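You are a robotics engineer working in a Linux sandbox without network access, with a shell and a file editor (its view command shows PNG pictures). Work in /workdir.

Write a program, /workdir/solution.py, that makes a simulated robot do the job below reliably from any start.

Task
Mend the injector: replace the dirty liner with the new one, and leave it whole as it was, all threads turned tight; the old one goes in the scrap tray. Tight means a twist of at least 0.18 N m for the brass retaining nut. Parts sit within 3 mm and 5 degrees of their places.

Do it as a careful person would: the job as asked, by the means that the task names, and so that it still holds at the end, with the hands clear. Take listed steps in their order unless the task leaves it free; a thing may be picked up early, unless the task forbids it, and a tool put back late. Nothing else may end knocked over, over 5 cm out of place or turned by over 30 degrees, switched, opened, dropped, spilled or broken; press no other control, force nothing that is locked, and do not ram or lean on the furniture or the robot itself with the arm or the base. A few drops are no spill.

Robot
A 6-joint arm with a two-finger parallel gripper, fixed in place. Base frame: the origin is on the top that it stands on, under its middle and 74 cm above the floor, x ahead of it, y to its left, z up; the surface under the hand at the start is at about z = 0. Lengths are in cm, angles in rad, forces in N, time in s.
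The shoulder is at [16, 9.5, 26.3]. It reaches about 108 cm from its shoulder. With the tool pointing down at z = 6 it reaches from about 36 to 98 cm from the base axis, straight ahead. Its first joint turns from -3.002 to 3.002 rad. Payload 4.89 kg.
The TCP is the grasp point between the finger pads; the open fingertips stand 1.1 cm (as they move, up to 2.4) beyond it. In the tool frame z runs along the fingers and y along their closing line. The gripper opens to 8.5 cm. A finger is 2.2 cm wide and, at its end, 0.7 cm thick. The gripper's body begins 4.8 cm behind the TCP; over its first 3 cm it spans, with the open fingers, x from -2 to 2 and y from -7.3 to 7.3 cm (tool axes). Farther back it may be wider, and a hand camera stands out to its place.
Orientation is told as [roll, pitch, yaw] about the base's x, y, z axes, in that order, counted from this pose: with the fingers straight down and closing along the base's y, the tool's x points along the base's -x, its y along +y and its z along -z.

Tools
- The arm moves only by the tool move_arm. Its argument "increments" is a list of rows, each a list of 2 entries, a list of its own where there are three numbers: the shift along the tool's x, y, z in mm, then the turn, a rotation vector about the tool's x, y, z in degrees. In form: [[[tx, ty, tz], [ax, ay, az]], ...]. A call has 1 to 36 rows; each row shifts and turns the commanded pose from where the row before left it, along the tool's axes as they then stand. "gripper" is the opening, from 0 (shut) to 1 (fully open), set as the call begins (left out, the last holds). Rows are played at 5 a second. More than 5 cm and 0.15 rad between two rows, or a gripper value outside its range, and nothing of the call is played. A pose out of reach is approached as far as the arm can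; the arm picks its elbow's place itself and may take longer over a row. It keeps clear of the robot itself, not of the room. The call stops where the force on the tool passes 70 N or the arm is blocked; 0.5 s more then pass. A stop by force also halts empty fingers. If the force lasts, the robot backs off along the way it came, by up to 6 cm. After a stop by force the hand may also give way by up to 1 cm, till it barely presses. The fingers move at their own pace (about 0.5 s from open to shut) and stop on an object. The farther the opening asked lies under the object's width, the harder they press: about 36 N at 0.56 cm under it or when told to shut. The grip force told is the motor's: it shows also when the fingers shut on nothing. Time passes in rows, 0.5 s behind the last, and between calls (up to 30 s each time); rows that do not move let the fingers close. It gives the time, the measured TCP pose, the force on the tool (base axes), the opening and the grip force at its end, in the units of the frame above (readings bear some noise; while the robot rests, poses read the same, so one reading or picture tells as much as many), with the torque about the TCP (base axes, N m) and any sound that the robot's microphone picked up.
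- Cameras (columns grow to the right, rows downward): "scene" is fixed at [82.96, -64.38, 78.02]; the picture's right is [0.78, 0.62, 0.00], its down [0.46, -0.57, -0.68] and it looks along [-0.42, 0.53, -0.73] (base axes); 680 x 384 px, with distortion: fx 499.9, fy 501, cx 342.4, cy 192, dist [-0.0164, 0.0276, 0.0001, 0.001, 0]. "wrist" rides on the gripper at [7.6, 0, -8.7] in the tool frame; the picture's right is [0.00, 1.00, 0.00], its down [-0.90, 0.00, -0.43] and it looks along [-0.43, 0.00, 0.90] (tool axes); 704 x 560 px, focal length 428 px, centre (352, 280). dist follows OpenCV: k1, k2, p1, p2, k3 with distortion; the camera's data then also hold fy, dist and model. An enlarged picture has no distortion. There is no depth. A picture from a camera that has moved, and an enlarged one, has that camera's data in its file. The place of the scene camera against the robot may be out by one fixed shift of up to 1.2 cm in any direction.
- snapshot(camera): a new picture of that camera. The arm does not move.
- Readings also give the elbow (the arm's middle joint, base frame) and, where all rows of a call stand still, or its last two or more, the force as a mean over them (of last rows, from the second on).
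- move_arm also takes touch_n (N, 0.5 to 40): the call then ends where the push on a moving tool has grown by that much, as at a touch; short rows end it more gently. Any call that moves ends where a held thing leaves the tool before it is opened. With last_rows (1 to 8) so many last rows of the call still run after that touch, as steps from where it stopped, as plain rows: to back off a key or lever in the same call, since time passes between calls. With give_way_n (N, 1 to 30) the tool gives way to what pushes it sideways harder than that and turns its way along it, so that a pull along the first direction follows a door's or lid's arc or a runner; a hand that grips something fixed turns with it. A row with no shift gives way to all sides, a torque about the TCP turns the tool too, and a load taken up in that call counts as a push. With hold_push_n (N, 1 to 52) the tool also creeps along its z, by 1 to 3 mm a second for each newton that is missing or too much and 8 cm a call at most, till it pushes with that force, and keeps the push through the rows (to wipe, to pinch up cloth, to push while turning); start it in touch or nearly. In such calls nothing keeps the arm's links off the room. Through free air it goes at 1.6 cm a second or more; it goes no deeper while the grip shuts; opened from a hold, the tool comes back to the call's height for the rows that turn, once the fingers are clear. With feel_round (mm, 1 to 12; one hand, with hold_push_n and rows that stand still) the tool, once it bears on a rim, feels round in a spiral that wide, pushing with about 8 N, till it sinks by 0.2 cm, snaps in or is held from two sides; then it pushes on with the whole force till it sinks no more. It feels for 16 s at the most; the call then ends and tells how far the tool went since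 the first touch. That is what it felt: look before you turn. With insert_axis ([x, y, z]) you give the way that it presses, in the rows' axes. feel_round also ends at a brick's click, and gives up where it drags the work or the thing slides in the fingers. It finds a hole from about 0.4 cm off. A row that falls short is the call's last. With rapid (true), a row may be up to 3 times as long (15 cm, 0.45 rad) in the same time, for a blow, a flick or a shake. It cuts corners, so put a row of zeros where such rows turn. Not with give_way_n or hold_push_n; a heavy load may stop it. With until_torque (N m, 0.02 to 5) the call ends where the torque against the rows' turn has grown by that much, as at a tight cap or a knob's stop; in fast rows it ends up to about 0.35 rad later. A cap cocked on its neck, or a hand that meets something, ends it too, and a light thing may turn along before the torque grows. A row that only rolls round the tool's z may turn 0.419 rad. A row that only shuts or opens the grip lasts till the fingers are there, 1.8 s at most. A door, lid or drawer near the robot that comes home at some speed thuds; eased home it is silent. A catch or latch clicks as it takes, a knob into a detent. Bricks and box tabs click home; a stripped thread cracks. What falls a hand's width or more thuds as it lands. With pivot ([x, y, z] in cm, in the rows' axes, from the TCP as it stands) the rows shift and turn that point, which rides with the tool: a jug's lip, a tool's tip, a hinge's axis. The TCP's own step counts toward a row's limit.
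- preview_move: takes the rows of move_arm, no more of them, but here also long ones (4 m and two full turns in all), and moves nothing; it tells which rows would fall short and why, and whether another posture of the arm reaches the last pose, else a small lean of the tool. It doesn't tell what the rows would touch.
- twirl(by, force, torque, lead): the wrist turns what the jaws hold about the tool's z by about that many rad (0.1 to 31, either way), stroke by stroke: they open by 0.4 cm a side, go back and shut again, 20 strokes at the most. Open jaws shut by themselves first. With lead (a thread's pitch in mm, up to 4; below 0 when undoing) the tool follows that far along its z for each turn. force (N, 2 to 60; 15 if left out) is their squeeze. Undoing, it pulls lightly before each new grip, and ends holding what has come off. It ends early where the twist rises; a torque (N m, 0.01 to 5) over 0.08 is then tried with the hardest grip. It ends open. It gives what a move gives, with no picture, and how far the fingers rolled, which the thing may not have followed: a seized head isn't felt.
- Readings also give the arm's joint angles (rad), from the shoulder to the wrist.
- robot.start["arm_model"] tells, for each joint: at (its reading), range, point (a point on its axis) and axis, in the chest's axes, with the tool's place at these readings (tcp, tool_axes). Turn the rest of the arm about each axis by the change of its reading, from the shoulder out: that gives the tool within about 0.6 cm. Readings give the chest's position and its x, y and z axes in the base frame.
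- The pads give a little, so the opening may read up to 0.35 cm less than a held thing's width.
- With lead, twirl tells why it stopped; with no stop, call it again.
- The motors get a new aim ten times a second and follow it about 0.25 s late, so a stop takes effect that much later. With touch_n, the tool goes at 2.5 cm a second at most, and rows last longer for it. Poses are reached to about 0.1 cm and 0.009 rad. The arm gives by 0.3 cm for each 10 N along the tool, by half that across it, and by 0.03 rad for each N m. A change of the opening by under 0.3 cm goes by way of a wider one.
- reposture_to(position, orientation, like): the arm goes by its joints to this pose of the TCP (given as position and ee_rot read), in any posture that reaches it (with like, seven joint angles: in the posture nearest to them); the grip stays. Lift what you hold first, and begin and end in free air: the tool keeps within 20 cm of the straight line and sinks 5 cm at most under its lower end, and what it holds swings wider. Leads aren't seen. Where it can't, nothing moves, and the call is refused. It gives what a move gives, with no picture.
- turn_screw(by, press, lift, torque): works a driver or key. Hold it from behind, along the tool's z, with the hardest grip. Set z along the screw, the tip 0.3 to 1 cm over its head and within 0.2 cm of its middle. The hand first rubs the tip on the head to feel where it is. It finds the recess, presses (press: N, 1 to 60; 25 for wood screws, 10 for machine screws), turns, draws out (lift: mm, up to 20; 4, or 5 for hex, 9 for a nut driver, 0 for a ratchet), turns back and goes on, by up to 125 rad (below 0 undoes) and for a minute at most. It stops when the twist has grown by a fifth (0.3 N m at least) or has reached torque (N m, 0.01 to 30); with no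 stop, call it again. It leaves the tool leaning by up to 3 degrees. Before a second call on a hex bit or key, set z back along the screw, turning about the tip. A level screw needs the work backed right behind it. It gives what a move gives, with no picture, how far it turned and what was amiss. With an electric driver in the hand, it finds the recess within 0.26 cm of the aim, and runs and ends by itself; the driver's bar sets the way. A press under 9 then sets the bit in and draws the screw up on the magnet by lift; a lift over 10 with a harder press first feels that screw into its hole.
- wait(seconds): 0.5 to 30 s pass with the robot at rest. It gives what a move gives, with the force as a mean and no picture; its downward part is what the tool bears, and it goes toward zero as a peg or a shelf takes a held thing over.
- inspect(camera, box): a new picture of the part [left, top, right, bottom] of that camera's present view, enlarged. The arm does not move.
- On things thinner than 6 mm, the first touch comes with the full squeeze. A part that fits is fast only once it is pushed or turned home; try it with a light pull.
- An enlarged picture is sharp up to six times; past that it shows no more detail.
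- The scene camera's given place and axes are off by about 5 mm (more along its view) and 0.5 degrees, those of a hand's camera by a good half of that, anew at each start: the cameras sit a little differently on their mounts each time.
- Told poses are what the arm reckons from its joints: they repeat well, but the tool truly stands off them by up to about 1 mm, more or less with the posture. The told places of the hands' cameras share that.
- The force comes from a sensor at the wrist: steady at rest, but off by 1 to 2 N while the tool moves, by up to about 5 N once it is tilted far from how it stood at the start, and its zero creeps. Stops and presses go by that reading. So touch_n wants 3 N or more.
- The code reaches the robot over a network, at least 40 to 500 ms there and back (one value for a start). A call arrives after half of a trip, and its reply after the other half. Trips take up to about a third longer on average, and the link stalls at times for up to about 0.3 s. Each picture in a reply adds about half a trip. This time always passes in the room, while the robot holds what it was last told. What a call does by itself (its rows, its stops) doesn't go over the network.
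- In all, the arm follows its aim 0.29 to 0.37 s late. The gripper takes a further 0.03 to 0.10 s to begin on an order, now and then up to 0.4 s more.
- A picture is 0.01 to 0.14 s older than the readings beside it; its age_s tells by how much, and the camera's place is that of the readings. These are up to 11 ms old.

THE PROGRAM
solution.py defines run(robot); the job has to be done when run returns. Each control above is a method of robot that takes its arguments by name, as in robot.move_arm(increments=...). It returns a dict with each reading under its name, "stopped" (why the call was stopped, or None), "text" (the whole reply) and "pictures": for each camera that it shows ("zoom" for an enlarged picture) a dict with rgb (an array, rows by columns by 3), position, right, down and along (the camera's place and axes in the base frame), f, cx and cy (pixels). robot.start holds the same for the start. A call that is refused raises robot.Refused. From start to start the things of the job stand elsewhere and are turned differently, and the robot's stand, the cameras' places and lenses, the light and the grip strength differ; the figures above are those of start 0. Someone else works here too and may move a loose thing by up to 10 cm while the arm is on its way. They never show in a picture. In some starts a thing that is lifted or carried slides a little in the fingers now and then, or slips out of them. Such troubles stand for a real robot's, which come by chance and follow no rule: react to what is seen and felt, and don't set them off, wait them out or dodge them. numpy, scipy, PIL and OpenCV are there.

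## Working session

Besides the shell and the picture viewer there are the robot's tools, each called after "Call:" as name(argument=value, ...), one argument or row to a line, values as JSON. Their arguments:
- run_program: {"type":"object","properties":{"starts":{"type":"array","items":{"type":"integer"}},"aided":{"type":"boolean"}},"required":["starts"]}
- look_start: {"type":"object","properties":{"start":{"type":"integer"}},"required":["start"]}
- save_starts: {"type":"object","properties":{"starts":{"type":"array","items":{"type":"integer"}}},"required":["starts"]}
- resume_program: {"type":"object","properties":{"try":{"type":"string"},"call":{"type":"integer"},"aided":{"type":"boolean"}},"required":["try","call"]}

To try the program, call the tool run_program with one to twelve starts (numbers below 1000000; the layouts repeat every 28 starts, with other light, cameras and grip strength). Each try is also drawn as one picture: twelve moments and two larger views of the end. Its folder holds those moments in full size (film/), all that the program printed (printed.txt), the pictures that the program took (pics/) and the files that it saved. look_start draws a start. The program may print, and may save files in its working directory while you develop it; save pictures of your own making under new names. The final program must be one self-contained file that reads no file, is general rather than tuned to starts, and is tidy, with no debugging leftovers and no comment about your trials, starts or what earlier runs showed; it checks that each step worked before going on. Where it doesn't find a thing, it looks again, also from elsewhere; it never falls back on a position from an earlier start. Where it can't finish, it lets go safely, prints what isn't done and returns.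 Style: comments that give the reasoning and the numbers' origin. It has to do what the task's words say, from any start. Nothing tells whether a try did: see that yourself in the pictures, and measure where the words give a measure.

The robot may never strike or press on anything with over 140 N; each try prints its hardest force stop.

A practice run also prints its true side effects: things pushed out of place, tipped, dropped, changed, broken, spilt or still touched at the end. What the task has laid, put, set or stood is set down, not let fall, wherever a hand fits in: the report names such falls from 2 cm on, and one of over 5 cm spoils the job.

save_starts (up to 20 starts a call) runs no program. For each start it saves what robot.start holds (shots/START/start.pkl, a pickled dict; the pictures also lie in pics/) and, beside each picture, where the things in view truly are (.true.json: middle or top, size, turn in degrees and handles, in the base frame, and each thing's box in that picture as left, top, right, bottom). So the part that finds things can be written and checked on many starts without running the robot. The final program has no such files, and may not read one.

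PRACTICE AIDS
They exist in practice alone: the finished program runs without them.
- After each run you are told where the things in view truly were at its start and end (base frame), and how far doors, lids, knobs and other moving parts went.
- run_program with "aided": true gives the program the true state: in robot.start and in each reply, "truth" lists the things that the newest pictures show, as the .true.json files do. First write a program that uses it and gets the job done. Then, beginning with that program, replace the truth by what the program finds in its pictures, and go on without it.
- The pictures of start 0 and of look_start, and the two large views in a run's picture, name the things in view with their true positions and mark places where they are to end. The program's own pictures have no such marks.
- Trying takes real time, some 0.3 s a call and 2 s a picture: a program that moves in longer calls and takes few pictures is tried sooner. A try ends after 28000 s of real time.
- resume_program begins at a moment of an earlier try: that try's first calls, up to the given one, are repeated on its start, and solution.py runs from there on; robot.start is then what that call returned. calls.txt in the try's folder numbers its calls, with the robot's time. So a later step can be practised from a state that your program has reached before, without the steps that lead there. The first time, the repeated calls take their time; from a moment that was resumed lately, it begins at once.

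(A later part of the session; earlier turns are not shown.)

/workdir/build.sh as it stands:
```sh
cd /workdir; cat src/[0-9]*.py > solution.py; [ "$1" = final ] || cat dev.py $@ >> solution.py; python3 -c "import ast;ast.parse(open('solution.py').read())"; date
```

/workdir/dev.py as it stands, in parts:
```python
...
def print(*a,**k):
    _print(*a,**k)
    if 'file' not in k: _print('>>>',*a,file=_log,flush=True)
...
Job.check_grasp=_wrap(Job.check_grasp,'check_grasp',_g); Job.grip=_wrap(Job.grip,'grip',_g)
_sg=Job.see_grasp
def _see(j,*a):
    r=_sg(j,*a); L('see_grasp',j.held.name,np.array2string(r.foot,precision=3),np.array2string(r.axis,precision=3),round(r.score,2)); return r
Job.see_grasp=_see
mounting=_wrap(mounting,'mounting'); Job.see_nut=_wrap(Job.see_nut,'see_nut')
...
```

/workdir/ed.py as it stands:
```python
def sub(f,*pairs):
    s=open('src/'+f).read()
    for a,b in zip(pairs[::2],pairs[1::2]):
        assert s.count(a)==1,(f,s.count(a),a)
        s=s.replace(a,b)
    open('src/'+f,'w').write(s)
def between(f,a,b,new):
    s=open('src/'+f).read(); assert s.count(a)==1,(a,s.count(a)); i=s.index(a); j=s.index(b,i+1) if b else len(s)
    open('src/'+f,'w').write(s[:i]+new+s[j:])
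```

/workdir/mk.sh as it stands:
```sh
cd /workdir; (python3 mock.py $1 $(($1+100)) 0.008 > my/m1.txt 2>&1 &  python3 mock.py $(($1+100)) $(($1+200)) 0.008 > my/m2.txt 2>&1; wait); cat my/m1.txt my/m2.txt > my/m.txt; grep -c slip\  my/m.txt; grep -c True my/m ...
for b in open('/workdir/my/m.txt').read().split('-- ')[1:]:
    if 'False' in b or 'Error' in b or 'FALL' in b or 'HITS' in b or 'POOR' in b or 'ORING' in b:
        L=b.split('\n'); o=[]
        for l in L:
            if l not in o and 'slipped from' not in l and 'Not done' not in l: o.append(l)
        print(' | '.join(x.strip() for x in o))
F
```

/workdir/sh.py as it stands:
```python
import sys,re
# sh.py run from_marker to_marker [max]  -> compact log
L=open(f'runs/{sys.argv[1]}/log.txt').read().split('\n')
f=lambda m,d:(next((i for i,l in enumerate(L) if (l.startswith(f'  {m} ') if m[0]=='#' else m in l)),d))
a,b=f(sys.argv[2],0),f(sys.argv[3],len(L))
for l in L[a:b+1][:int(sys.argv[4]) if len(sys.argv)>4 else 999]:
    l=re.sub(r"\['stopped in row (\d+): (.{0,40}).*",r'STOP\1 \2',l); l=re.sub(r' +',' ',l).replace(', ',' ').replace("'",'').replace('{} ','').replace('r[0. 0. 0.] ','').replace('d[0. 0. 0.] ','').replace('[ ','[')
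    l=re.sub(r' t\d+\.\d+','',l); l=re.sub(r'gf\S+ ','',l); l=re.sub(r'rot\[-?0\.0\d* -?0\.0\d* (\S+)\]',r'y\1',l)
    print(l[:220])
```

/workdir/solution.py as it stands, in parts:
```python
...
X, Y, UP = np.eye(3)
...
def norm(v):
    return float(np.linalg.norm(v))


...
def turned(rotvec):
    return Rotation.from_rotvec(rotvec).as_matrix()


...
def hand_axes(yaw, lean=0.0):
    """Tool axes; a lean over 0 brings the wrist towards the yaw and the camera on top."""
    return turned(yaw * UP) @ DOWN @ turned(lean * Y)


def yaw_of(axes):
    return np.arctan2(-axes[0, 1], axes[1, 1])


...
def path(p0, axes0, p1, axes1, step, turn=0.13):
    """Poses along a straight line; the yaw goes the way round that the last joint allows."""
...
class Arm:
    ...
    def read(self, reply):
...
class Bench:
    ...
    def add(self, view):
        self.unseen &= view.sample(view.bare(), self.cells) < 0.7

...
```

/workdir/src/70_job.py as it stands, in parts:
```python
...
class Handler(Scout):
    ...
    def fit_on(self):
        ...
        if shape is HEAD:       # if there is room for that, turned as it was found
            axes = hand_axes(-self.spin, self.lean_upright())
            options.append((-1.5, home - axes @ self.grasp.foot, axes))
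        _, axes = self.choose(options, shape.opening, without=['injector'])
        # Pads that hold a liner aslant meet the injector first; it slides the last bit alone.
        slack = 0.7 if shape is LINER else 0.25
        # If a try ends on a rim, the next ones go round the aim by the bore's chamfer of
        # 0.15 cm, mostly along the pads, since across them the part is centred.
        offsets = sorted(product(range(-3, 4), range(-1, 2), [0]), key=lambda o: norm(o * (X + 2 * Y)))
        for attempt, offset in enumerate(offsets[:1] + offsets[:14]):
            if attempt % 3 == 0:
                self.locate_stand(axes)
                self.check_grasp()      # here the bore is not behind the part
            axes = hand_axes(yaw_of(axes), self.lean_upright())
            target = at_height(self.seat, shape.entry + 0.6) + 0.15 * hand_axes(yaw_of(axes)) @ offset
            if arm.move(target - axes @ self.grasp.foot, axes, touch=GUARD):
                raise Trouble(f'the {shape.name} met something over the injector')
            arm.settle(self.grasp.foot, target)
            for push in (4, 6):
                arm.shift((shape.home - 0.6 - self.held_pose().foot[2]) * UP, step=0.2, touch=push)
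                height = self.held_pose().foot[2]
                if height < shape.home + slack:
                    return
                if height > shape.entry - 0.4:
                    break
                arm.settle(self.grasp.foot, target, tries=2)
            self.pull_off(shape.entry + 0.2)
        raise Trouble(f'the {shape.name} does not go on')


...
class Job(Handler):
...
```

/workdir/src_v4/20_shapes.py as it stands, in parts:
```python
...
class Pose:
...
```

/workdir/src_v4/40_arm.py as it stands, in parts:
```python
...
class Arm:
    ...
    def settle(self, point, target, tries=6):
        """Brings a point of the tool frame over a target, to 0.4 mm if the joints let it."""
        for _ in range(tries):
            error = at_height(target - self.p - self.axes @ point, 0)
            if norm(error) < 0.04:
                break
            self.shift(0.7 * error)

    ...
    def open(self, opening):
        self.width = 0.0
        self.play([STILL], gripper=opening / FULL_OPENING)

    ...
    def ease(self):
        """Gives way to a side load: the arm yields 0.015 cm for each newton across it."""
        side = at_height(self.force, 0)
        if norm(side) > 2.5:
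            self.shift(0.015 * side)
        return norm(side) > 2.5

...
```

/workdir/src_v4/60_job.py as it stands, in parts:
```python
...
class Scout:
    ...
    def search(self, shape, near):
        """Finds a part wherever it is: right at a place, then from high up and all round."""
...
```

```bash
cd /workdir && python3 sh.py 021_start117 "#132" "=== remove_head" 45 | cut -c1-190 | grep -v "n1 d" ; python3 - <<'EOF'
import glob,re
d='/workdir/runs/021_start117'
pics=sorted(glob.glob(d+'/pics/*_zoom.png'),key=lambda f:int(f.split('/')[-1].split('_')[0]))
ins=[l.split()[0] for l in open(d+'/log.txt') if re.match(r'  #\d+ inspect',l)]
print(len(pics),len(ins),[(a,b.split('/')[-1][:3]) for a,b in zip(ins,pics) if 130<int(a[1:])<170])
EOF
```

```text
 #138 n2 {gripper: 0.0} p[49.06 -28.99 12.08] y-0.686 F[-0.66 1.38 -0.38] Tz-0.03 gap1.75 j6 -0.168 
grip -> None septum head grasp [0.052 0. 3.28 ] [-0.004 0. -1. ]
 #139 inspect
 fit septum head Pose([48.98 -28.92 8.79],[0.01 -0.01 1. ],0.47) guess [49.03 -28.97 8.8 ] 
see_grasp septum head [0.114 0.002 3.291] [-0.015 0. -1. ] 0.47
 #140 n5 d[0. 0. -21.5] {touch_n: 7} p[49.05 -28.99 14.28] y-0.686 F[0.0 0.5 -1.5] Tz-0.02 gap1.75 j6 -0.168 
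 #144 n3 d[-90.9 -72. 0. ] r[0. 0. 5.] p[51.12 -40.34 14.9] y-0.782 F[0.6 1.3 -1.9] Tz-0.02 gap1.75 j6 -0.173 
 #145 snapshot
 #148 inspect
 fit septum head Pose([51.21 -40.33 11.6 ],[-0.01 0.01 1. ],0.44) guess [51.11 -40.31 11.69] 
see_grasp septum head [-0.032 0.06 3.369] [0.009 -0. -1. ] 0.44
check_grasp -> None septum head grasp [0.052 0. 3.28 ] [-0.004 0. -1. ]
 #149 n3 d[0.4 0. 101.5] r[0. 0. -0.] {touch_n: 6} p[51.14 -40.38 4.85] y-0.782 F[-0.6 0.7 -1.3] Tz-0.01 gap1.75 j6 -0.173 
 #150 inspect
 fit septum head Pose([51.29 -40.44 1.48],[-0.02 0.02 1. ],0.43) guess [51.12 -40.35 1.57] 
see_grasp septum head [-0.133 0.052 3.375] [0.022 -0. -1. ] 0.43
check_grasp -> None septum head grasp [0.052 0. 3.28 ] [-0.004 0. -1. ]
 #151 n13 d[0.1 0. 25. ] {touch_n: 4} p[51.14 -40.39 3.3] y-0.782 F[0.3 1.0 -0.7] Tz0.01 gap1.75 j6 -0.173 STOP10 the force on the tool changed by as much
 #152 n2 p[51.14 -40.39 3.3] y-0.782 F[0.24 1.22 -0.88] Tz0.02 gap1.75 j6 -0.173 
 #153 n1 {gripper: 0.4} p[51.14 -40.39 3.3] y-0.782 F[0.09 1.22 -0.85] Tz0.0 gap3.36 j6 -0.173 
park -> None 
=== remove_head -> None 
56 56 [('#139', '165'), ('#148', '174'), ('#150', '177'), ('#159', '187'), ('#165', '193')]
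```

```bash
cd /workdir && cat > /tmp/e.py <<'EOF'
import sys; sys.path.insert(0,'/workdir')
from ed import *
sub('70_job.py',
"""        offsets = sorted(product(range(-3, 4), range(-1, 2), [0]), key=lambda o: norm(o * (X + 2 * Y)))
""",
"""        offsets = sorted(0.15 * np.array(list(product(range(-3, 4), range(-1, 2), [0]))),
                         key=lambda offset: np.hypot(offset[0], 2 * offset[1]))
""",
"""shape.entry + 0.6) + 0.15 * hand_axes(yaw_of(axes)) @ offset""",
"""shape.entry + 0.6) + hand_axes(yaw_of(axes)) @ offset""")
s=open('dev.py').read()
s=s.replace("_sg=Job.see_grasp","_sg=Job.fit_grasp").replace("Job.see_grasp=_see","Job.fit_grasp=_see")
open('dev.py','w').write(s)
EOF
python3 /tmp/e.py; sh build.sh final; awk 'length>100' solution.py; python3 -c "
from solution import *
print([tuple(o[:2].round(2).tolist()) for o in sorted(0.15 * np.array(list(product(range(-3, 4), range(-1, 2), [0]))),key=lambda offset: np.hypot(offset[0], 2 * offset[1]))])"; grep -n "def fit\|S.fit\|fit *=" mock.py | head
cat > miss.py <<'EOF'

# ---------------- wrong grasp estimates (practice only)
_fo=Job.fit_on; _did=set()
def _fo2(j):
    if j.held.name not in _did:
        _did.add(j.held.name)
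        r=np.random.default_rng(int(j.robot.start['pictures']['wrist']['rgb'].sum())+len(_did))
        sg=r.choice([-1,1])
        if r.random()<0.6:
            d=np.array([sg*r.uniform(.2,.42),r.uniform(-.15,.15),0]); j.grasp.foot=j.grasp.foot+d; msg=f'offset {d}'
        else:
            a=sg*r.uniform(.04,.2); R=turned(a*Y); c=1.6*UP; msg=f'pivot {a:.2f}'
            for g in (j.grasp,j.looked): g.foot=c+R@(g.foot-c); g.axis=R@g.axis
    else: msg='again'
    n=[0]; po=j.pull_off
    def cnt(c): n[0]+=1; return po(c)
    j.pull_off=cnt
    try: return _fo(j)
    finally: del j.pull_off; print('MISS',j.held.name if j.held else None,msg,'misses',n[0])
Job.fit_on=_fo2
EOF
sh mk.sh 200; sh build.sh miss.py
```

```text
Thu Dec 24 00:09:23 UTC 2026
[(0.0, 0.0), (-0.15, 0.0), (0.15, 0.0), (-0.3, 0.0), (0.0, -0.15), (0.0, 0.15), (0.3, 0.0), (-0.15, -0.15), (-0.15, 0.15), (0.15, -0.15), (0.15, 0.15), (-0.3, -0.15), (-0.3, 0.15), (0.3, -0.15), (0.3, 0.15), (-0.45, 0.0), (0.45, 0.0), (-0.45, -0.15), (-0.45, 0.15), (0.45, -0.15), (0.45, 0.15)]
101:def fit(shape,views,guess,freedom,pivot=None,seeds=4): 
157
197
271 | slip dirty liner [ 46.25 -24.14   1.2 ] [0. 0. 1.] | While scrapping the dirty liner: the dirty liner is nowhere to be seen. | False 240 557 | 
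344 | slip septum head [ 47.72 -32.83   1.  ] [-0.67 -0.75  0.  ] | slip septum head [ 49.25 -36.12   0.  ] [0. 0. 1.] | slip septum head [ 46.02 -21.73   1.2 ] [0. 0. 1.] | While putting the head back: there is no clear way for the hand. | False 151 266 | 
370 | slip brass nut [ 45.13 -25.28   2.97] [-0.25 -0.97  0.  ] | While putting the nut back: the fingers can not get round the brass nut. | False 360 749 | 
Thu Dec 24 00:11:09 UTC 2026
```

```bash
cd /workdir && python3 - <<'EOF'
from ed import *
sub('70_job.py',"range(-3, 4), range(-1, 2)","range(-2, 3), range(-1, 2)","offsets[:1] + offsets[:14]","offsets[:1] + offsets")
EOF
sh build.sh miss.py
```

```text
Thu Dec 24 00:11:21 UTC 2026
```

Call:
run_program(
  starts=[143,112,113,114,115,116],
  aided=true,
)

```text
start 143: the program ran to its end; ended at 447 s after 331 calls; force stops 0; side effects: none; picture: runs/025_start143/film.png
truly, at the start (base frame, cm): new liner middle [24.4, 62.0, 4.9], turned 90.0 degrees; septum head middle [24.0, 44.0, 10.6], turned 90.0 degrees; green septum cap middle [24.0, 44.0, 12.3], turned 90.0 degrees; brass retaining nut middle [24.0, 44.0, 9.1], turned 90.0 degrees; inj scrap top [20.4, 23.8, 0.4], turned 116.0 degrees; injector leaflet middle [1.5, 65.7, 13.3], turned 90.0 degrees
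truly, at the end (base frame, cm): septum head middle [24.0, 44.0, 10.6], turned 90.0 degrees; green septum cap middle [24.0, 44.0, 12.3], turned 90.0 degrees; brass retaining nut middle [24.0, 43.9, 9.1], turned -72.0 degrees; dirty liner middle [20.6, 23.8, 0.8], turned -5.0 degrees; inj scrap top [20.5, 23.7, 0.4], turned 116.0 degrees; injector stand middle [24.0, 43.9, 4.4], turned 90.0 degrees; liner board middle [25.0, 62.0, 2.2], turned 90.0 degrees; scrap tray middle [20.5, 23.7, 1.2], turned 116.0 degrees; injector leaflet middle [1.5, 65.7, 13.3], turned 90.0 degrees; teal t-shirt middle [-5.8, 25.9, 5.4], its own corners (two of the hem, then the upper outer ends) [[-8.8, 17.7, 0.6], [-7.0, 21.1, 0.5], [-1.1, 18.2, 3.0], [-1.1, 18.5, 0.5]], the middle of its top edge [-6.2, 28.4, 9.6], 11% lying open
MISS new liner offset [-0.33  0.01  0.  ] misses 4
MISS septum head pivot -0.18 misses 0
MISS brass nut offset [ 0.25 -0.13  0.  ] misses 3
The nut is tight at 0.37 N m.
The injector is mended.

start 112: the program ran to its end; ended at 1035 s after 678 calls; force stops 0; side effects: none; picture: runs/025_start112/film.png
truly, at the start (base frame, cm): new liner middle [67.0, -19.4, 4.9], turned 0.0 degrees; septum head middle [49.0, -19.0, 10.6], turned 0.0 degrees; green septum cap middle [49.0, -19.0, 12.3], turned 0.0 degrees; brass retaining nut middle [49.0, -19.0, 9.1], turned 0.0 degrees; inj scrap top [32.1, -19.4, 0.4], turned 10.0 degrees; injector stand middle [49.0, -19.0, 4.4], turned 0.0 degrees; scrap tray middle [32.1, -19.4, 1.2], turned 10.0 degrees; liner board middle [67.0, -20.0, 2.2], turned 0.0 degrees
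truly, at the end (base frame, cm): septum head middle [49.0, -18.9, 10.6], turned 0.0 degrees; green septum cap middle [49.0, -18.9, 12.3], turned 0.0 degrees; brass retaining nut middle [49.0, -18.9, 9.1], turned -20.0 degrees; dirty liner middle [32.3, -19.3, 0.8], turned -81.0 degrees; inj scrap top [31.9, -19.4, 0.4], turned 10.0 degrees; injector stand middle [49.0, -18.9, 4.4], turned 1.0 degrees; scrap tray middle [31.9, -19.4, 1.2], turned 10.0 degrees; liner board middle [67.0, -20.0, 2.2], turned 0.0 degrees; injector leaflet middle [68.6, 2.7, 13.3], turned -16.0 degrees; teal t-shirt middle [30.9, 10.8, 5.4], its own corners (two of the hem, then the upper outer ends) [[22.7, 13.8, 0.6], [26.1, 12.0, 0.5], [23.2, 6.1, 3.0], [23.5, 6.1, 0.5]], the middle of its top edge [33.4, 11.2, 9.6], 11% lying open
MISS new liner offset [0.38 0.03 0.  ] misses 16
While putting the new liner in: the new liner does not go on.
MISS new liner again misses 7
MISS septum head offset [ 0.4  -0.13  0.  ] misses 7
MISS brass nut offset [-0.29  0.14  0.  ] misses 4
The nut is tight at 0.36 N m.
The injector is mended.

start 113: the program ran to its end; ended at 455 s after 266 calls; force stops 0; side effects: none; picture: runs/025_start113/film.png
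truly, at the start (base frame, cm): new liner middle [68.6, -30.2, 4.9], turned -26.0 degrees; septum head middle [49.0, -29.0, 10.6], turned 0.0 degrees; green septum cap middle [49.0, -29.0, 12.3], turned 0.0 degrees; brass retaining nut middle [49.0, -29.0, 9.1], turned 0.0 degrees; inj scrap top [25.7, -25.7, 0.4], turned 21.0 degrees; scrap tray middle [25.7, -25.7, 1.2], turned 21.0 degrees; injector stand middle [49.0, -29.0, 4.4], turned 0.0 degrees
truly, at the end (base frame, cm): septum head middle [48.9, -29.0, 10.6], turned 1.0 degrees; green septum cap middle [48.9, -29.0, 12.3], turned 1.0 degrees; brass retaining nut middle [49.0, -29.0, 9.1], turned 152.0 degrees; dirty liner middle [26.2, -25.7, 0.8], turned 141.0 degrees; inj scrap top [25.9, -25.7, 0.4], turned 22.0 degrees; injector stand middle [49.0, -29.0, 4.4], turned 0.0 degrees; liner board middle [68.3, -30.8, 2.2], turned -26.0 degrees; scrap tray middle [25.9, -25.7, 1.2], turned 22.0 degrees; injector leaflet middle [72.5, -7.8, 13.3], turned -13.0 degrees; teal t-shirt middle [30.9, 0.8, 5.4], its own corners (two of the hem, then the upper outer ends) [[22.7, 3.8, 0.6], [26.1, 2.0, 0.5], [23.2, -3.9, 3.0], [23.5, -3.9, 0.5]], the middle of its top edge [33.4, 1.2, 9.6], 11% lying open
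MISS new liner pivot 0.08 misses 0
MISS septum head pivot -0.07 misses 0
MISS brass nut pivot -0.06 misses 0
The nut is tight at 0.47 N m.
The injector is mended.

start 114: the program ran to its end; ended at 555 s after 381 calls; force stops 0; side effects: none; picture: runs/025_start114/film.png
truly, at the start (base frame, cm): new liner middle [66.3, -29.1, 4.9], turned -2.0 degrees; septum head middle [49.0, -29.0, 10.6], turned 0.0 degrees; green septum cap middle [49.0, -29.0, 12.3], turned 0.0 degrees; brass retaining nut middle [49.0, -29.0, 9.1], turned 0.0 degrees; inj scrap top [29.3, -30.2, 0.4], turned 24.0 degrees; scrap tray middle [29.3, -30.2, 1.2], turned 24.0 degrees; injector stand middle [49.0, -29.0, 4.4], turned 0.0 degrees; teal t-shirt middle [30.9, 0.8, 5.4], its own corners (two of the hem, then the upper outer ends) [[22.7, 3.8, 0.6], [26.1, 2.0, 0.5], [23.2, -3.9, 3.0], [23.5, -3.9, 0.5]], the middle of its top edge [33.4, 1.2, 9.6], 11% lying open; white laundry tub middle [32.0, 1.0, 3.8], turned 0.0 degrees; liner board middle [66.3, -29.7, 2.2], turned -2.0 degrees
truly, at the end (base frame, cm): septum head middle [49.0, -28.9, 10.6], turned -1.0 degrees; green septum cap middle [49.0, -28.9, 12.3], turned -1.0 degrees; brass retaining nut middle [49.0, -28.9, 9.1], turned 77.0 degrees; dirty liner middle [29.4, -30.1, 0.8], turned 115.0 degrees; inj scrap top [29.8, -29.9, 0.4], turned 24.0 degrees; injector stand middle [49.0, -28.9, 4.4], turned 0.0 degrees; liner board middle [66.3, -29.7, 2.2], turned -2.0 degrees; scrap tray middle [29.8, -29.9, 1.2], turned 24.0 degrees; injector leaflet middle [69.8, 0.4, 13.3], turned -4.0 degrees; teal t-shirt middle [30.9, 0.8, 5.4], its own corners (two of the hem, then the upper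 outer ends) [[22.7, 3.8, 0.6], [26.1, 2.0, 0.5], [23.2, -3.9, 3.0], [23.5, -3.9, 0.5]], the middle of its top edge [33.4, 1.2, 9.6], 11% lying open
MISS new liner offset [-0.23 -0.06  0.  ] misses 4
MISS septum head offset [0.37 0.03 0.  ] misses 3
MISS brass nut offset [-0.3   0.06  0.  ] misses 2
The nut is tight at 0.39 N m.
The injector is mended.

start 115: the program ran to its end; ended at 467 s after 294 calls; force stops 0; side effects: none; picture: runs/025_start115/film.png
truly, at the start (base frame, cm): new liner middle [24.4, 62.0, 4.9], turned 90.0 degrees; septum head middle [24.0, 44.0, 10.6], turned 90.0 degrees; green septum cap middle [24.0, 44.0, 12.3], turned 90.0 degrees; brass retaining nut middle [24.0, 44.0, 9.1], turned 90.0 degrees; inj scrap top [20.4, 23.8, 0.4], turned 116.0 degrees; injector stand middle [24.0, 44.0, 4.4], turned 90.0 degrees; scrap tray middle [20.4, 23.8, 1.2], turned 116.0 degrees
truly, at the end (base frame, cm): septum head middle [23.6, 43.6, 10.6], turned 89.0 degrees; green septum cap middle [23.6, 43.6, 12.3], turned 89.0 degrees; brass retaining nut middle [23.7, 43.7, 9.1], turned 89.0 degrees; dirty liner middle [20.4, 23.5, 0.8], turned -4.0 degrees; inj scrap top [20.4, 23.6, 0.4], turned 116.0 degrees; injector stand middle [23.7, 43.7, 4.4], turned 90.0 degrees; liner board middle [25.0, 62.0, 2.2], turned 90.0 degrees; scrap tray middle [20.4, 23.6, 1.2], turned 116.0 degrees; injector leaflet middle [1.5, 65.7, 13.3], turned 90.0 degrees; teal t-shirt middle [-5.8, 25.9, 5.4], its own corners (two of the hem, then the upper outer ends) [[-8.8, 17.7, 0.6], [-7.0, 21.1, 0.5], [-1.0, 18.2, 3.0], [-1.1, 18.5, 0.5]], the middle of its top edge [-6.2, 28.4, 9.6], 11% lying open
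MISS new liner pivot 0.14 misses 0
MISS septum head pivot -0.10 misses 0
MISS brass nut offset [-0.36 -0.04  0.  ] misses 0
While putting the nut back: the part slipped from the fingers.
MISS brass nut again misses 0
The nut is tight at 0.56 N m.
The injector is mended.

start 116: the program ran to its end; ended at 563 s after 338 calls; force stops 0; side effects: none; picture: runs/025_start116/film.png
truly, at the start (base frame, cm): new liner middle [32.4, -20.7, 4.9], turned -160.0 degrees; septum head middle [51.0, -21.0, 10.6], turned -180.0 degrees; green septum cap middle [51.0, -21.0, 12.3], turned -180.0 degrees; brass retaining nut middle [51.0, -21.0, 9.1], turned -180.0 degrees; inj scrap top [73.5, -24.4, 0.4], turned 165.0 degrees; injector stand middle [51.0, -21.0, 4.4], turned 180.0 degrees; liner board middle [32.2, -20.2, 2.2], turned -160.0 degrees; injector leaflet middle [27.4, -47.8, 13.3], turned 180.0 degrees
truly, at the end (base frame, cm): septum head middle [50.9, -21.0, 10.6], turned 179.0 degrees; green septum cap middle [50.9, -21.0, 12.3], turned 179.0 degrees; brass retaining nut middle [50.9, -21.0, 9.1], turned 131.0 degrees; dirty liner middle [73.4, -24.3, 0.8], turned -15.0 degrees; inj scrap top [73.5, -24.5, 0.4], turned 165.0 degrees; injector stand middle [50.9, -21.0, 4.4], turned 180.0 degrees; liner board middle [32.2, -20.2, 2.2], turned -160.0 degrees; scrap tray middle [73.5, -24.5, 1.2], turned 165.0 degrees; injector leaflet middle [27.4, -47.8, 13.3], turned 180.0 degrees; teal t-shirt middle [69.1, -50.8, 5.4], its own corners (two of the hem, then the upper outer ends) [[77.3, -53.8, 0.6], [73.9, -52.0, 0.5], [76.8, -46.1, 3.0], [76.5, -46.1, 0.5]], the middle of its top edge [66.6, -51.2, 9.6], 11% lying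 open
MISS new liner offset [ 0.3  -0.08  0.  ] misses 7
MISS septum head pivot -0.05 misses 0
MISS brass nut pivot 0.19 misses 0
The nut is tight at 0.37 N m.
The injector is mended.
```

```bash
cd /workdir && cat > g6.py <<'EOF'
import glob,re,numpy as np
np.set_printoptions(precision=2,suppress=True)
num=lambda s:np.array([float(x) for x in re.findall(r'-?\d+\.?\d*(?:e-?\d+)?',s)])
P=lambda l:num(re.search(r' p\[(.*?)\]',l).group(1)); F=lambda l:num(re.search(r' F\[(.*?)\]',l).group(1))
for st in (143,112,114,116):
    t=open(f'/workdir/runs/025_start{st}/log.txt').read(); s=t[t.find('=== scrap_liner'):t.find('=== insert_liner')].split('\n')
    g=num(next(l for l in s if l.startswith('grip ->')).split('grasp')[1]); print(st,g); n=0
    for k,l in enumerate(s):
        if 'fit injector' in l: seat=num(l.split('Pose(')[1])[:3]
        if "'touch_n': 4" in l:
            yaw=num(re.search(r'rot\[(.*?)\]',l).group(1))[2]; R=np.array([[-np.cos(yaw),-np.sin(yaw)],[-np.sin(yaw),np.cos(yaw)]])
            e=R@(P(s[k+1])-seat)[:2]+g[:2]; n+=1
            if np.hypot(*e)<0.27: print('  ',n,'err',e,round(np.hypot(*e),2),'z',round(P(s[k+1])[2]-g[2],2),'F',R@F(s[k+1])[:2],F(s[k+1])[2])
EOF
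python3 g6.py; grep "check_grasp\|see_grasp new" runs/025_start112/log.txt | grep liner | head -24 | cut -c1-100
```

```text
143 [ 0.    0.    8.96  0.    0.   -1.  ]
   1 err [0.26 0.01] 0.26 z 8.81 F [-0.12  0.29] -0.21
   2 err [0.26 0.01] 0.26 z 8.81 F [0.58 0.14] 0.09
   3 err [ 0.14 -0.02] 0.15 z 8.65 F [ 0.47 -0.1 ] 0.04
   5 err [ 0.02 -0.02] 0.02 z 2.64 F [0.43 0.14] -0.01
112 [ 0.01  0.    8.97  0.    0.   -1.  ]
   4 err [-0.1  -0.05] 0.11 z 5.08 F [ 1.2 -0.1] -0.86
   8 err [ 0.06 -0.01] 0.06 z 5.14 F [ 1.19 -0.47] -0.28
   11 err [-0.15 -0.2 ] 0.25 z 8.79 F [ 1.15 -0.15] 0.07
   12 err [-0.16  0.06] 0.17 z 8.78 F [ 1.41 -0.16] 0.51
   15 err [ 0.01 -0.19] 0.19 z 8.67 F [ 1.09 -0.51] 0.34
   16 err [0.12 0.17] 0.21 z 8.77 F [ 1.02 -0.68] 0.21
   17 err [-0.21 -0.05] 0.21 z 8.79 F [ 0.99 -1.24] 0.1
   18 err [-0.25 -0.06] 0.26 z 8.8 F [ 0.55 -0.97] 0.3
   20 err [ 0.07 -0.06] 0.09 z 5.48 F [ 2.39 -0.96] -1.22
   23 err [-0.06  0.08] 0.1 z 8.74 F [ 1.42 -1.47] 0.08
114 [-0.02  0.    9.1   0.    0.   -1.  ]
   1 err [0.14 0.07] 0.15 z 4.93 F [-1.97 -0.93] 0.14
   2 err [0.21 0.04] 0.21 z 8.77 F [0.23 0.03] 0.66
   3 err [0.  0.1] 0.1 z 8.81 F [ 0.34 -0.08] 0.64
   4 err [0.23 0.07] 0.24 z 8.8 F [0.01 0.05] 0.52
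116 [-0.05  0.    8.97  0.    0.   -1.  ]
   4 err [-0.1   0.07] 0.12 z 8.62 F [0.62 0.12] 0.66
   8 err [0.   0.09] 0.09 z 3.76 F [1.38 0.06] 0.36
see_grasp new liner [0.048 0.001 8.945] [-0.001 -0.    -1.   ] 0.36
see_grasp new liner [ 0.007 -0.009  8.945] [ 0.002 -0.    -1.   ] 0.43
see_grasp new liner [-0.013 -0.008  8.959] [ 0.004 -0.    -1.   ] 0.43
check_grasp -> None new liner grasp [0.383 0.033 8.97 ] [ 0.  0. -1.]
see_grasp new liner [0.039 0.063 8.962] [ 0.002 -0.    -1.   ] 0.4
see_grasp new liner [0.04  0.063 8.948] [ 0.003  0.    -1.   ] 0.4
check_grasp -> None new liner grasp [0.383 0.033 8.97 ] [ 0.  0. -1.]
see_grasp new liner [0.087 0.08  8.919] [-0.006 -0.    -1.   ] 0.33
see_grasp new liner [0.849 0.069 8.777] [-0.107 -0.    -0.994] 0.4
check_grasp -> None new liner grasp [1.185 0.033 8.803] [-0.106  0.    -0.994]
see_grasp new liner [0.929 0.041 8.791] [-0.113 -0.    -0.994] 0.39
see_grasp new liner [1.084 0.04  8.793] [-0.137 -0.    -0.991] 0.41
check_grasp -> None new liner grasp [1.42  0.033 8.818] [-0.136  0.    -0.991]
see_grasp new liner [1.063 0.023 8.749] [-0.138 -0.    -0.99 ] 0.41
see_grasp new liner [1.07  0.022 8.742] [-0.139 -0.    -0.99 ] 0.41
check_grasp -> None new liner grasp [1.42  0.033 8.818] [-0.136  0.    -0.991]
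see_grasp new liner [1.135 0.125 8.786] [-0.141 -0.    -0.99 ] 0.41
see_grasp new liner [1.149 0.125 8.781] [-0.143 -0.    -0.99 ] 0.41
check_grasp -> None new liner grasp [1.42  0.033 8.818] [-0.136  0.    -0.991]
see_grasp new liner [1.152 0.102 8.782] [-0.144 -0.    -0.99 ] 0.42
see_grasp new liner [1.171 0.101 8.778] [-0.147 -0.    -0.989] 0.43
check_grasp -> None new liner grasp [1.42  0.033 8.818] [-0.136  0.    -0.991]
see_grasp new liner [1.154 0.077 8.748] [-0.147  0.    -0.989] 0.42
see_grasp new liner [1.174 0.077 8.759] [-0.151  0.    -0.988] 0.43
```

```bash
cd /workdir && python3 - <<'EOF'
import glob,re
def short(l):
    l=re.sub(r"\['stopped in row (\d+): (.{0,10}).*",r'STOP\1',l); l=re.sub(r' +',' ',l).replace(', ',' ').replace("'",''); l=re.sub(r' r\[.*?\]| t\d+\.\d+|gf\S+ |gap\S+|j6 \S+|Tz\S+|rot\[\S+ \S+ ','',l); return l.strip()[:150]
for d in sorted(glob.glob('/workdir/runs/02[1245]_*')):
    t=open(d+'/log.txt').read(); s=t[t.find('=== scrap_liner'):t.find('=== insert_liner')].split('\n')
    ks=[k for k,l in enumerate(s) if "'touch_n': 6" in l and k>25 and any("'touch_n': 4" in x for x in s[k-5:k])]
    if ks: print(d[14:],len(ks))
    for k in ks[:3]:
        a=max(i for i in range(k) if "'touch_n': 4" in s[i])
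        for l in s[a-1:k+2]: print('   ',short(l))
        print()
EOF
```

```text
025_start112 5
    #182 n1 d[-0.3 0. 0. ] {} p[49.19 -18.96 18.34] -0.113] F[-0.7 -0.4 -0.4]
    #183 n36 d[ 0. 0. 71.7] {touch_n: 4} p[49.12 -18.98 14.01] -0.113] F[-1.3 -0.2 -0.9]    STOP24
    #184 n2 d[0. 0. 0.] {} p[49.12 -18.98 14.05] -0.113] F[-1.2 0.04 -0.86]
    #185 n1 d[-0.6 0.1 0. ] {} p[49.16 -18.98 14.05] -0.114] F[-5.2 0.1 0.2]
    #186 n1 d[-0.7 0.1 0. ] {} p[49.16 -18.98 14.05] -0.114] F[-5.1 0.1 -0.1]
    #187 n16 d[ 0. 0. 30.8] {touch_n: 6} p[49.16 -19.0 13.69] -0.114] F[-6.0 -0.1 -2.7]    STOP5
    #188 n2 d[0. 0. 0.] {} p[49.16 -19.0 13.72] -0.114] F[-5.83 0.13 -2.27]

    #198 n1 d[-0.2 0.3 0. ] {} p[49.65 -19.07 18.41] -0.113] F[-0.5 -0.2 -0.3]
    #199 n36 d[ 0. 0. 70.5] {touch_n: 4} p[49.6 -18.98 16.26] -0.113] F[-1.5 -0.9 -1.5]    STOP13
    #200 n2 d[0. 0. 0.] {} p[49.6 -18.98 16.28] -0.113] F[-1.71 -0.84 -1.8]
    #201 n1 d[-0.6 -0.3 0. ] {} p[49.65 -19.0 16.33] -0.114] F[-3.7 -0.5 -1.7]
    #202 n1 d[-0.6 -0. 0. ] {} p[49.66 -19.0 16.36] -0.114] F[-3.1 -0.8 -1.2]
    #203 n27 d[ 0. 0. 53.9] {touch_n: 6} p[49.73 -19.03 16.32] -0.113] F[-2.1 -0.6 0.5]    STOP3
    #204 n2 d[0. 0. 0.] {} p[49.73 -19.03 16.33] -0.113] F[-2.38 -0.69 0.16]

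    #231 n1 d[-0.8 0.8 0.1] {} p[48.97 -18.89 18.23] -0.112] F[-0.4 -0.7 -0.2]
    #232 n36 d[ 7.6 0. 71.1] {touch_n: 4} p[48.94 -18.88 14.08] -0.112] F[-1.5 -0.9 -0.4]    STOP23
    #233 n2 d[0. 0. 0.] {} p[48.94 -18.89 14.11] -0.112] F[-1.23 -0.33 -0.28]
    #234 n1 d[-0.1 -0.3 0. ] {} p[48.94 -18.89 14.11] -0.112] F[-1.2 -0.4 -0.2]
    #235 n1 d[-0.1 -0.3 0. ] {} p[48.94 -18.97 14.11] -0.113] F[-2.2 0.7 -0.9]
    #236 n17 d[ 3.4 0. 32.1] {touch_n: 6} p[48.9 -18.95 13.5] -0.113] F[-2.2 -0.6 -0.6]    STOP6
    #237 n2 d[0. 0. 0.] {} p[48.9 -18.95 13.53] -0.113] F[-2.06 -0.47 -0.43]

025_start114 2
    #144 n1 d[ 0.3 -0.2 0. ] {} p[49.03 -28.68 18.63] -1.527] F[-0.2 0.2 0.1]
    #145 n36 d[-0.1 0. 71.3] {touch_n: 4} p[49.01 -28.77 14.01] -1.527] F[-0.2 -0.9 -0.1]    STOP25
    #146 n2 d[0. 0. 0.] {} p[49.02 -28.75 14.03] -1.527] F[-0.84 -2.01 0.14]
    #147 n1 d[ 0.7 -0.1 0. ] {} p[48.99 -28.74 14.03] -1.527] F[0.5 -3.6 -0.4]
    #148 n1 d[ 0.7 -0. 0. ] {} p[48.97 -28.67 14.07] -1.527] F[0.1 -5.3 -0.8]
    #149 n15 d[-0.1 0. 29.7] {touch_n: 6} p[48.99 -28.7 13.84] -1.527] F[-1.1 -3.1 -2.0]    STOP4
    #150 n2 d[0. 0. 0.] {} p[48.97 -28.67 13.95] -1.529] F[-0.64 -4.81 -1.54]

    #183 n1 d[0.3 0.4 0. ] {} p[48.99 -29.15 18.44] -1.527] F[0.2 0.3 0.2]
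    #184 n36 d[-5.5 0. 71.6] {touch_n: 4} p[48.99 -29.16 13.11] -1.527] F[-0.1 1.1 0.0]    STOP29
    #185 n2 d[0. 0. 0.] {} p[49.01 -29.18 13.12] -1.527] F[-1.1 3.04 0.56]
    #186 n11 d[-1.6 0. 20.5] {touch_n: 6} p[49.01 -29.12 11.68] -1.527] F[-0.4 1.5 1.1]    STOP10
    #187 n2 d[0. 0. 0.] {} p[49.02 -29.13 11.68] -1.527] F[-1.17 3.41 1.41]

025_start116 1
    #212 n1 d[ 0.4 -0.7 0. ] {} p[50.84 -20.94 18.35] 0.735] F[-0.2 -0.4 -0.3]
    #213 n36 d[-0.3 0. 71.8] {touch_n: 4} p[50.86 -20.94 12.72] 0.733] F[-0.9 -1.6 0.3]    STOP30
    #214 n2 d[0. 0. 0.] {} p[50.86 -20.94 12.73] 0.733] F[-1.07 -0.88 0.36]
    #215 n1 d[-0.2 0.2 -0. ] {} p[50.84 -20.92 12.74] 0.733] F[0.7 -2.7 0.1]
    #216 n1 d[-0.3 0.2 -0. ] {} p[50.84 -20.92 12.74] 0.733] F[0.6 -2.7 0.2]
    #217 n9 d[-0.1 0. 17.7] {touch_n: 6} p[50.82 -20.97 11.55] 0.733] F[1.7 -3.1 0.3]    STOP9
    #218 n2 d[0. 0. 0.] {} p[50.82 -20.97 11.54] 0.733] F[1.83 -3.28 0.21]
```

```bash
cd /workdir && python3 - <<'EOF'
from ed import *
sub('70_job.py',"            for push in (4, 6):\n","            for push in (4, 6, 6, 6):\n",
"""                arm.settle(self.grasp.foot, target, tries=2)
            self.pull_off""",
"""                if not arm.ease():      # a part that has entered is guided better than aimed
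                    arm.settle(self.grasp.foot, target, tries=2)
            self.pull_off""")
EOF
sed -i 's/r.random()<0.6/r.random()<0.75/' miss.py; sh build.sh miss.py
```

```text
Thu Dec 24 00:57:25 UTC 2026
```

Call:
run_program(
  starts=[112,114,117,118,119,120],
  aided=true,
)

```text
start 112: the program ran to its end; ended at 988 s after 604 calls; force stops 0; side effects: none; picture: runs/026_start112/film.png
truly, at the start (base frame, cm): new liner middle [67.0, -19.4, 4.9], turned 0.0 degrees; septum head middle [49.0, -19.0, 10.6], turned 0.0 degrees; green septum cap middle [49.0, -19.0, 12.3], turned 0.0 degrees; brass retaining nut middle [49.0, -19.0, 9.1], turned 0.0 degrees; inj scrap top [32.1, -19.4, 0.4], turned 10.0 degrees; injector stand middle [49.0, -19.0, 4.4], turned 0.0 degrees; scrap tray middle [32.1, -19.4, 1.2], turned 10.0 degrees; liner board middle [67.0, -20.0, 2.2], turned 0.0 degrees
truly, at the end (base frame, cm): septum head middle [49.0, -18.8, 10.6], turned 49.0 degrees; green septum cap middle [49.0, -18.8, 12.3], turned 49.0 degrees; brass retaining nut middle [49.0, -18.9, 9.1], turned -102.0 degrees; dirty liner middle [32.2, -19.1, 0.8], turned 96.0 degrees; inj scrap top [31.9, -19.4, 0.4], turned 10.0 degrees; injector stand middle [49.0, -18.9, 4.4], turned 0.0 degrees; scrap tray middle [31.9, -19.4, 1.2], turned 10.0 degrees; liner board middle [67.0, -20.0, 2.2], turned 0.0 degrees; injector leaflet middle [68.6, 2.7, 13.3], turned -16.0 degrees; teal t-shirt middle [30.9, 10.8, 5.4], its own corners (two of the hem, then the upper outer ends) [[22.7, 13.8, 0.6], [26.1, 12.0, 0.5], [23.2, 6.1, 3.0], [23.5, 6.1, 0.5]], the middle of its top edge [33.4, 11.2, 9.6], 11% lying open
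While taking the head off: the part slipped from the fingers.
MISS new liner offset [0.38 0.03 0.  ] misses 7
MISS septum head offset [ 0.4  -0.13  0.  ] misses 3
MISS brass nut offset [-0.29  0.14  0.  ] misses 0
While putting the nut back: the part slipped from the fingers.
MISS brass nut again misses 0
While putting the nut back: the part slipped from the fingers.
While putting the nut back: the hand did not get to [ 51.7 -28.9  16.3].
While putting the nut back: the part slipped from the fingers.
MISS brass nut again misses 0
The nut is tight at 0.38 N m.
The injector is mended.

start 114: the program ran to its end; ended at 473 s after 316 calls; force stops 0; side effects: none; picture: runs/026_start114/film.png
truly, at the start (base frame, cm): new liner middle [66.3, -29.1, 4.9], turned -2.0 degrees; septum head middle [49.0, -29.0, 10.6], turned 0.0 degrees; green septum cap middle [49.0, -29.0, 12.3], turned 0.0 degrees; brass retaining nut middle [49.0, -29.0, 9.1], turned 0.0 degrees; inj scrap top [29.3, -30.2, 0.4], turned 24.0 degrees; scrap tray middle [29.3, -30.2, 1.2], turned 24.0 degrees; injector stand middle [49.0, -29.0, 4.4], turned 0.0 degrees; teal t-shirt middle [30.9, 0.8, 5.4], its own corners (two of the hem, then the upper outer ends) [[22.7, 3.8, 0.6], [26.1, 2.0, 0.5], [23.2, -3.9, 3.0], [23.5, -3.9, 0.5]], the middle of its top edge [33.4, 1.2, 9.6], 11% lying open; white laundry tub middle [32.0, 1.0, 3.8], turned 0.0 degrees; liner board middle [66.3, -29.7, 2.2], turned -2.0 degrees
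truly, at the end (base frame, cm): septum head middle [48.9, -29.0, 10.6], turned -6.0 degrees; green septum cap middle [48.9, -29.0, 12.3], turned -6.0 degrees; brass retaining nut middle [48.9, -28.9, 9.1], turned 76.0 degrees; dirty liner middle [29.3, -30.2, 0.8], turned 116.0 degrees; inj scrap top [29.7, -30.0, 0.4], turned 24.0 degrees; injector stand middle [48.9, -28.9, 4.4], turned 0.0 degrees; liner board middle [66.3, -29.7, 2.2], turned -2.0 degrees; scrap tray middle [29.7, -30.0, 1.2], turned 24.0 degrees; injector leaflet middle [69.8, 0.4, 13.3], turned -4.0 degrees; teal t-shirt middle [30.9, 0.8, 5.4], its own corners (two of the hem, then the upper outer ends) [[22.7, 3.8, 0.6], [26.1, 2.0, 0.5], [23.2, -3.9, 3.0], [23.5, -3.9, 0.5]], the middle of its top edge [33.4, 1.2, 9.6], 11% lying open
MISS new liner offset [-0.23 -0.06  0.  ] misses 0
MISS septum head offset [0.37 0.03 0.  ] misses 3
MISS brass nut offset [-0.3   0.06  0.  ] misses 0
The nut is tight at 0.36 N m.
The injector is mended.

start 117: the program ran to its end; ended at 567 s after 410 calls; force stops 0; side effects: none; picture: runs/026_start117/film.png
truly, at the start (base frame, cm): new liner middle [65.8, -29.1, 4.9], turned 5.0 degrees; septum head middle [49.0, -29.0, 10.6], turned 0.0 degrees; green septum cap middle [49.0, -29.0, 12.3], turned 0.0 degrees; brass retaining nut middle [49.0, -29.0, 9.1], turned 0.0 degrees; inj scrap top [30.5, -28.3, 0.4], turned 16.0 degrees; injector stand middle [49.0, -29.0, 4.4], turned 0.0 degrees; injector leaflet middle [71.7, -7.1, 13.3], turned -16.0 degrees; teal t-shirt middle [30.9, 0.8, 5.4], its own corners (two of the hem, then the upper outer ends) [[22.7, 3.8, 0.6], [26.1, 2.0, 0.5], [23.2, -3.9, 3.0], [23.5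, -3.9, 0.5]], the middle of its top edge [33.4, 1.2, 9.6], 11% lying open; liner board middle [65.9, -29.7, 2.2], turned 5.0 degrees; white laundry tub middle [32.0, 1.0, 3.8], turned 0.0 degrees; scrap tray middle [30.5, -28.3, 1.2], turned 16.0 degrees
truly, at the end (base frame, cm): septum head middle [49.0, -29.0, 10.6], turned 9.0 degrees; green septum cap middle [49.0, -29.0, 12.3], turned 9.0 degrees; brass retaining nut middle [49.0, -29.0, 9.1], turned -44.0 degrees; dirty liner middle [30.8, -28.3, 0.8], turned 136.0 degrees; inj scrap top [30.8, -28.4, 0.4], turned 17.0 degrees; injector stand middle [49.0, -29.0, 4.4], turned 0.0 degrees; liner board middle [65.9, -29.7, 2.2], turned 5.0 degrees; scrap tray middle [30.8, -28.4, 1.2], turned 17.0 degrees; injector leaflet middle [71.7, -7.1, 13.3], turned -16.0 degrees; teal t-shirt middle [30.9, 0.8, 5.4], its own corners (two of the hem, then the upper outer ends) [[22.7, 3.8, 0.6], [26.1, 2.0, 0.5], [23.2, -3.9, 3.0], [23.5, -3.9, 0.5]], the middle of its top edge [33.4, 1.2, 9.6], 11% lying open
MISS new liner offset [0.22 0.13 0.  ] misses 3
MISS septum head offset [ 0.26 -0.13  0.  ] misses 0
MISS brass nut offset [-0.33 -0.09  0.  ] misses 0
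While putting the nut back: the part slipped from the fingers.
While putting the nut back: the part slipped from the fingers.
MISS brass nut again misses 0
The nut is tight at 0.38 N m.
The injector is mended.

start 118: the program ran to its end; ended at 576 s after 414 calls; force stops 0; side effects: none; picture: runs/026_start118/film.png
truly, at the start (base frame, cm): new liner middle [65.0, -34.4, 4.9], turned -12.0 degrees; septum head middle [49.0, -34.0, 10.6], turned 0.0 degrees; green septum cap middle [49.0, -34.0, 12.3], turned 0.0 degrees; brass retaining nut middle [49.0, -34.0, 9.1], turned 0.0 degrees; inj scrap top [24.9, -31.3, 0.4], turned 0.0 degrees; teal t-shirt middle [30.9, -4.2, 5.4], its own corners (two of the hem, then the upper outer ends) [[22.7, -1.2, 0.6], [26.1, -3.0, 0.5], [23.2, -8.9, 3.0], [23.5, -8.9, 0.5]], the middle of its top edge [33.4, -3.8, 9.6], 11% lying open; white laundry tub middle [32.0, -4.0, 3.8], turned 0.0 degrees; injector leaflet middle [71.5, -4.2, 13.3], turned -2.0 degrees; injector stand middle [49.0, -34.0, 4.4], turned 0.0 degrees; liner board middle [64.9, -35.0, 2.2], turned -12.0 degrees; scrap tray middle [24.9, -31.3, 1.2], turned 0.0 degrees
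truly, at the end (base frame, cm): septum head middle [49.0, -34.0, 10.6], turned -2.0 degrees; green septum cap middle [49.0, -34.0, 12.3], turned -2.0 degrees; brass retaining nut middle [49.0, -34.0, 9.1], turned -165.0 degrees; dirty liner middle [24.5, -31.5, 0.8], turned -90.0 degrees; inj scrap top [24.9, -31.3, 0.4], turned 0.0 degrees; injector stand middle [49.0, -34.0, 4.4], turned -1.0 degrees; liner board middle [64.9, -35.0, 2.2], turned -12.0 degrees; scrap tray middle [24.9, -31.3, 1.2], turned 0.0 degrees; injector leaflet middle [71.5, -4.2, 13.3], turned -2.0 degrees; teal t-shirt middle [30.9, -4.2, 5.4], its own corners (two of the hem, then the upper outer ends) [[22.7, -1.2, 0.6], [26.1, -3.0, 0.5], [23.2, -8.9, 3.0], [23.5, -8.9, 0.5]], the middle of its top edge [33.4, -3.8, 9.6], 11% lying open
MISS new liner offset [-0.23  0.1   0.  ] misses 6
MISS septum head offset [-0.36  0.12  0.  ] misses 2
MISS brass nut offset [ 0.4  -0.08  0.  ] misses 3
The nut is tight at 0.36 N m.
The injector is mended.

start 119: the program ran to its end; ended at 557 s after 352 calls; force stops 0; side effects: none; picture: runs/026_start119/film.png
truly, at the start (base frame, cm): new liner middle [68.4, -29.3, 4.9], turned -6.0 degrees; septum head middle [49.0, -29.0, 10.6], turned 0.0 degrees; green septum cap middle [49.0, -29.0, 12.3], turned 0.0 degrees; brass retaining nut middle [49.0, -29.0, 9.1], turned 0.0 degrees; inj scrap top [30.1, -24.1, 0.4], turned -19.0 degrees; scrap tray middle [30.1, -24.1, 1.2], turned -19.0 degrees; injector stand middle [49.0, -29.0, 4.4], turned 0.0 degrees
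truly, at the end (base frame, cm): new liner middle [49.0, -28.9, 6.5], turned -10.0 degrees; septum head middle [49.0, -28.9, 10.6], turned 0.0 degrees; green septum cap middle [49.0, -28.9, 12.3], turned 0.0 degrees; brass retaining nut middle [49.0, -28.9, 9.1], turned 168.0 degrees; dirty liner middle [30.4, -24.2, 0.8], turned -110.0 degrees; inj scrap top [30.1, -24.1, 0.4], turned -19.0 degrees; injector stand middle [49.0, -28.9, 4.4], turned 0.0 degrees; liner board middle [68.4, -29.9, 2.2], turned -6.0 degrees; scrap tray middle [30.1, -24.1, 1.2], turned -19.0 degrees; injector leaflet middle [70.9, -1.4, 13.3], turned -11.0 degrees; teal t-shirt middle [30.9, 0.8, 5.4], its own corners (two of the hem, then the upper outer ends) [[22.7, 3.8, 0.6], [26.1, 2.0, 0.5], [23.2, -3.9, 3.0], [23.5, -3.9, 0.5]], the middle of its top edge [33.4, 1.2, 9.6], 11% lying open
MISS new liner offset [ 0.27 -0.02  0.  ] misses 3
MISS septum head offset [-0.41  0.    0.  ] misses 2
MISS brass nut pivot 0.08 misses 0
The nut is tight at 0.43 N m.
The injector is mended.

start 120: the program ran to its end; ended at 468 s after 344 calls; force stops 0; side effects: none; picture: runs/026_start120/film.png
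truly, at the start (base frame, cm): new liner middle [63.9, -29.1, 4.9], turned -7.0 degrees; septum head middle [49.0, -29.0, 10.6], turned 0.0 degrees; green septum cap middle [49.0, -29.0, 12.3], turned 0.0 degrees; brass retaining nut middle [49.0, -29.0, 9.1], turned 0.0 degrees; inj scrap top [31.9, -25.5, 0.4], turned 14.0 degrees; injector stand middle [49.0, -29.0, 4.4], turned 0.0 degrees; scrap tray middle [31.9, -25.5, 1.2], turned 14.0 degrees
truly, at the end (base frame, cm): septum head middle [49.0, -28.9, 10.6], turned 3.0 degrees; green septum cap middle [49.0, -28.9, 12.3], turned 3.0 degrees; brass retaining nut middle [48.9, -28.9, 9.1], turned 54.0 degrees; dirty liner middle [32.0, -25.6, 0.8], turned 135.0 degrees; inj scrap top [32.3, -25.6, 0.4], turned 16.0 degrees; injector stand middle [48.9, -28.9, 4.4], turned 0.0 degrees; liner board middle [63.9, -29.6, 2.2], turned -7.0 degrees; scrap tray middle [32.3, -25.6, 1.2], turned 16.0 degrees; injector leaflet middle [72.5, -4.0, 13.3], turned 5.0 degrees; teal t-shirt middle [30.9, 0.8, 5.4], its own corners (two of the hem, then the upper outer ends) [[22.7, 3.8, 0.6], [26.1, 2.0, 0.5], [23.2, -3.9, 3.0], [23.5, -3.9, 0.5]], the middle of its top edge [33.4, 1.2, 9.6], 11% lying open
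MISS new liner offset [0.33 0.05 0.  ] misses 7
MISS septum head offset [-0.25 -0.1   0.  ] misses 0
MISS brass nut offset [-0.27 -0.15  0.  ] misses 0
The nut is tight at 0.34 N m.
The injector is mended.
```

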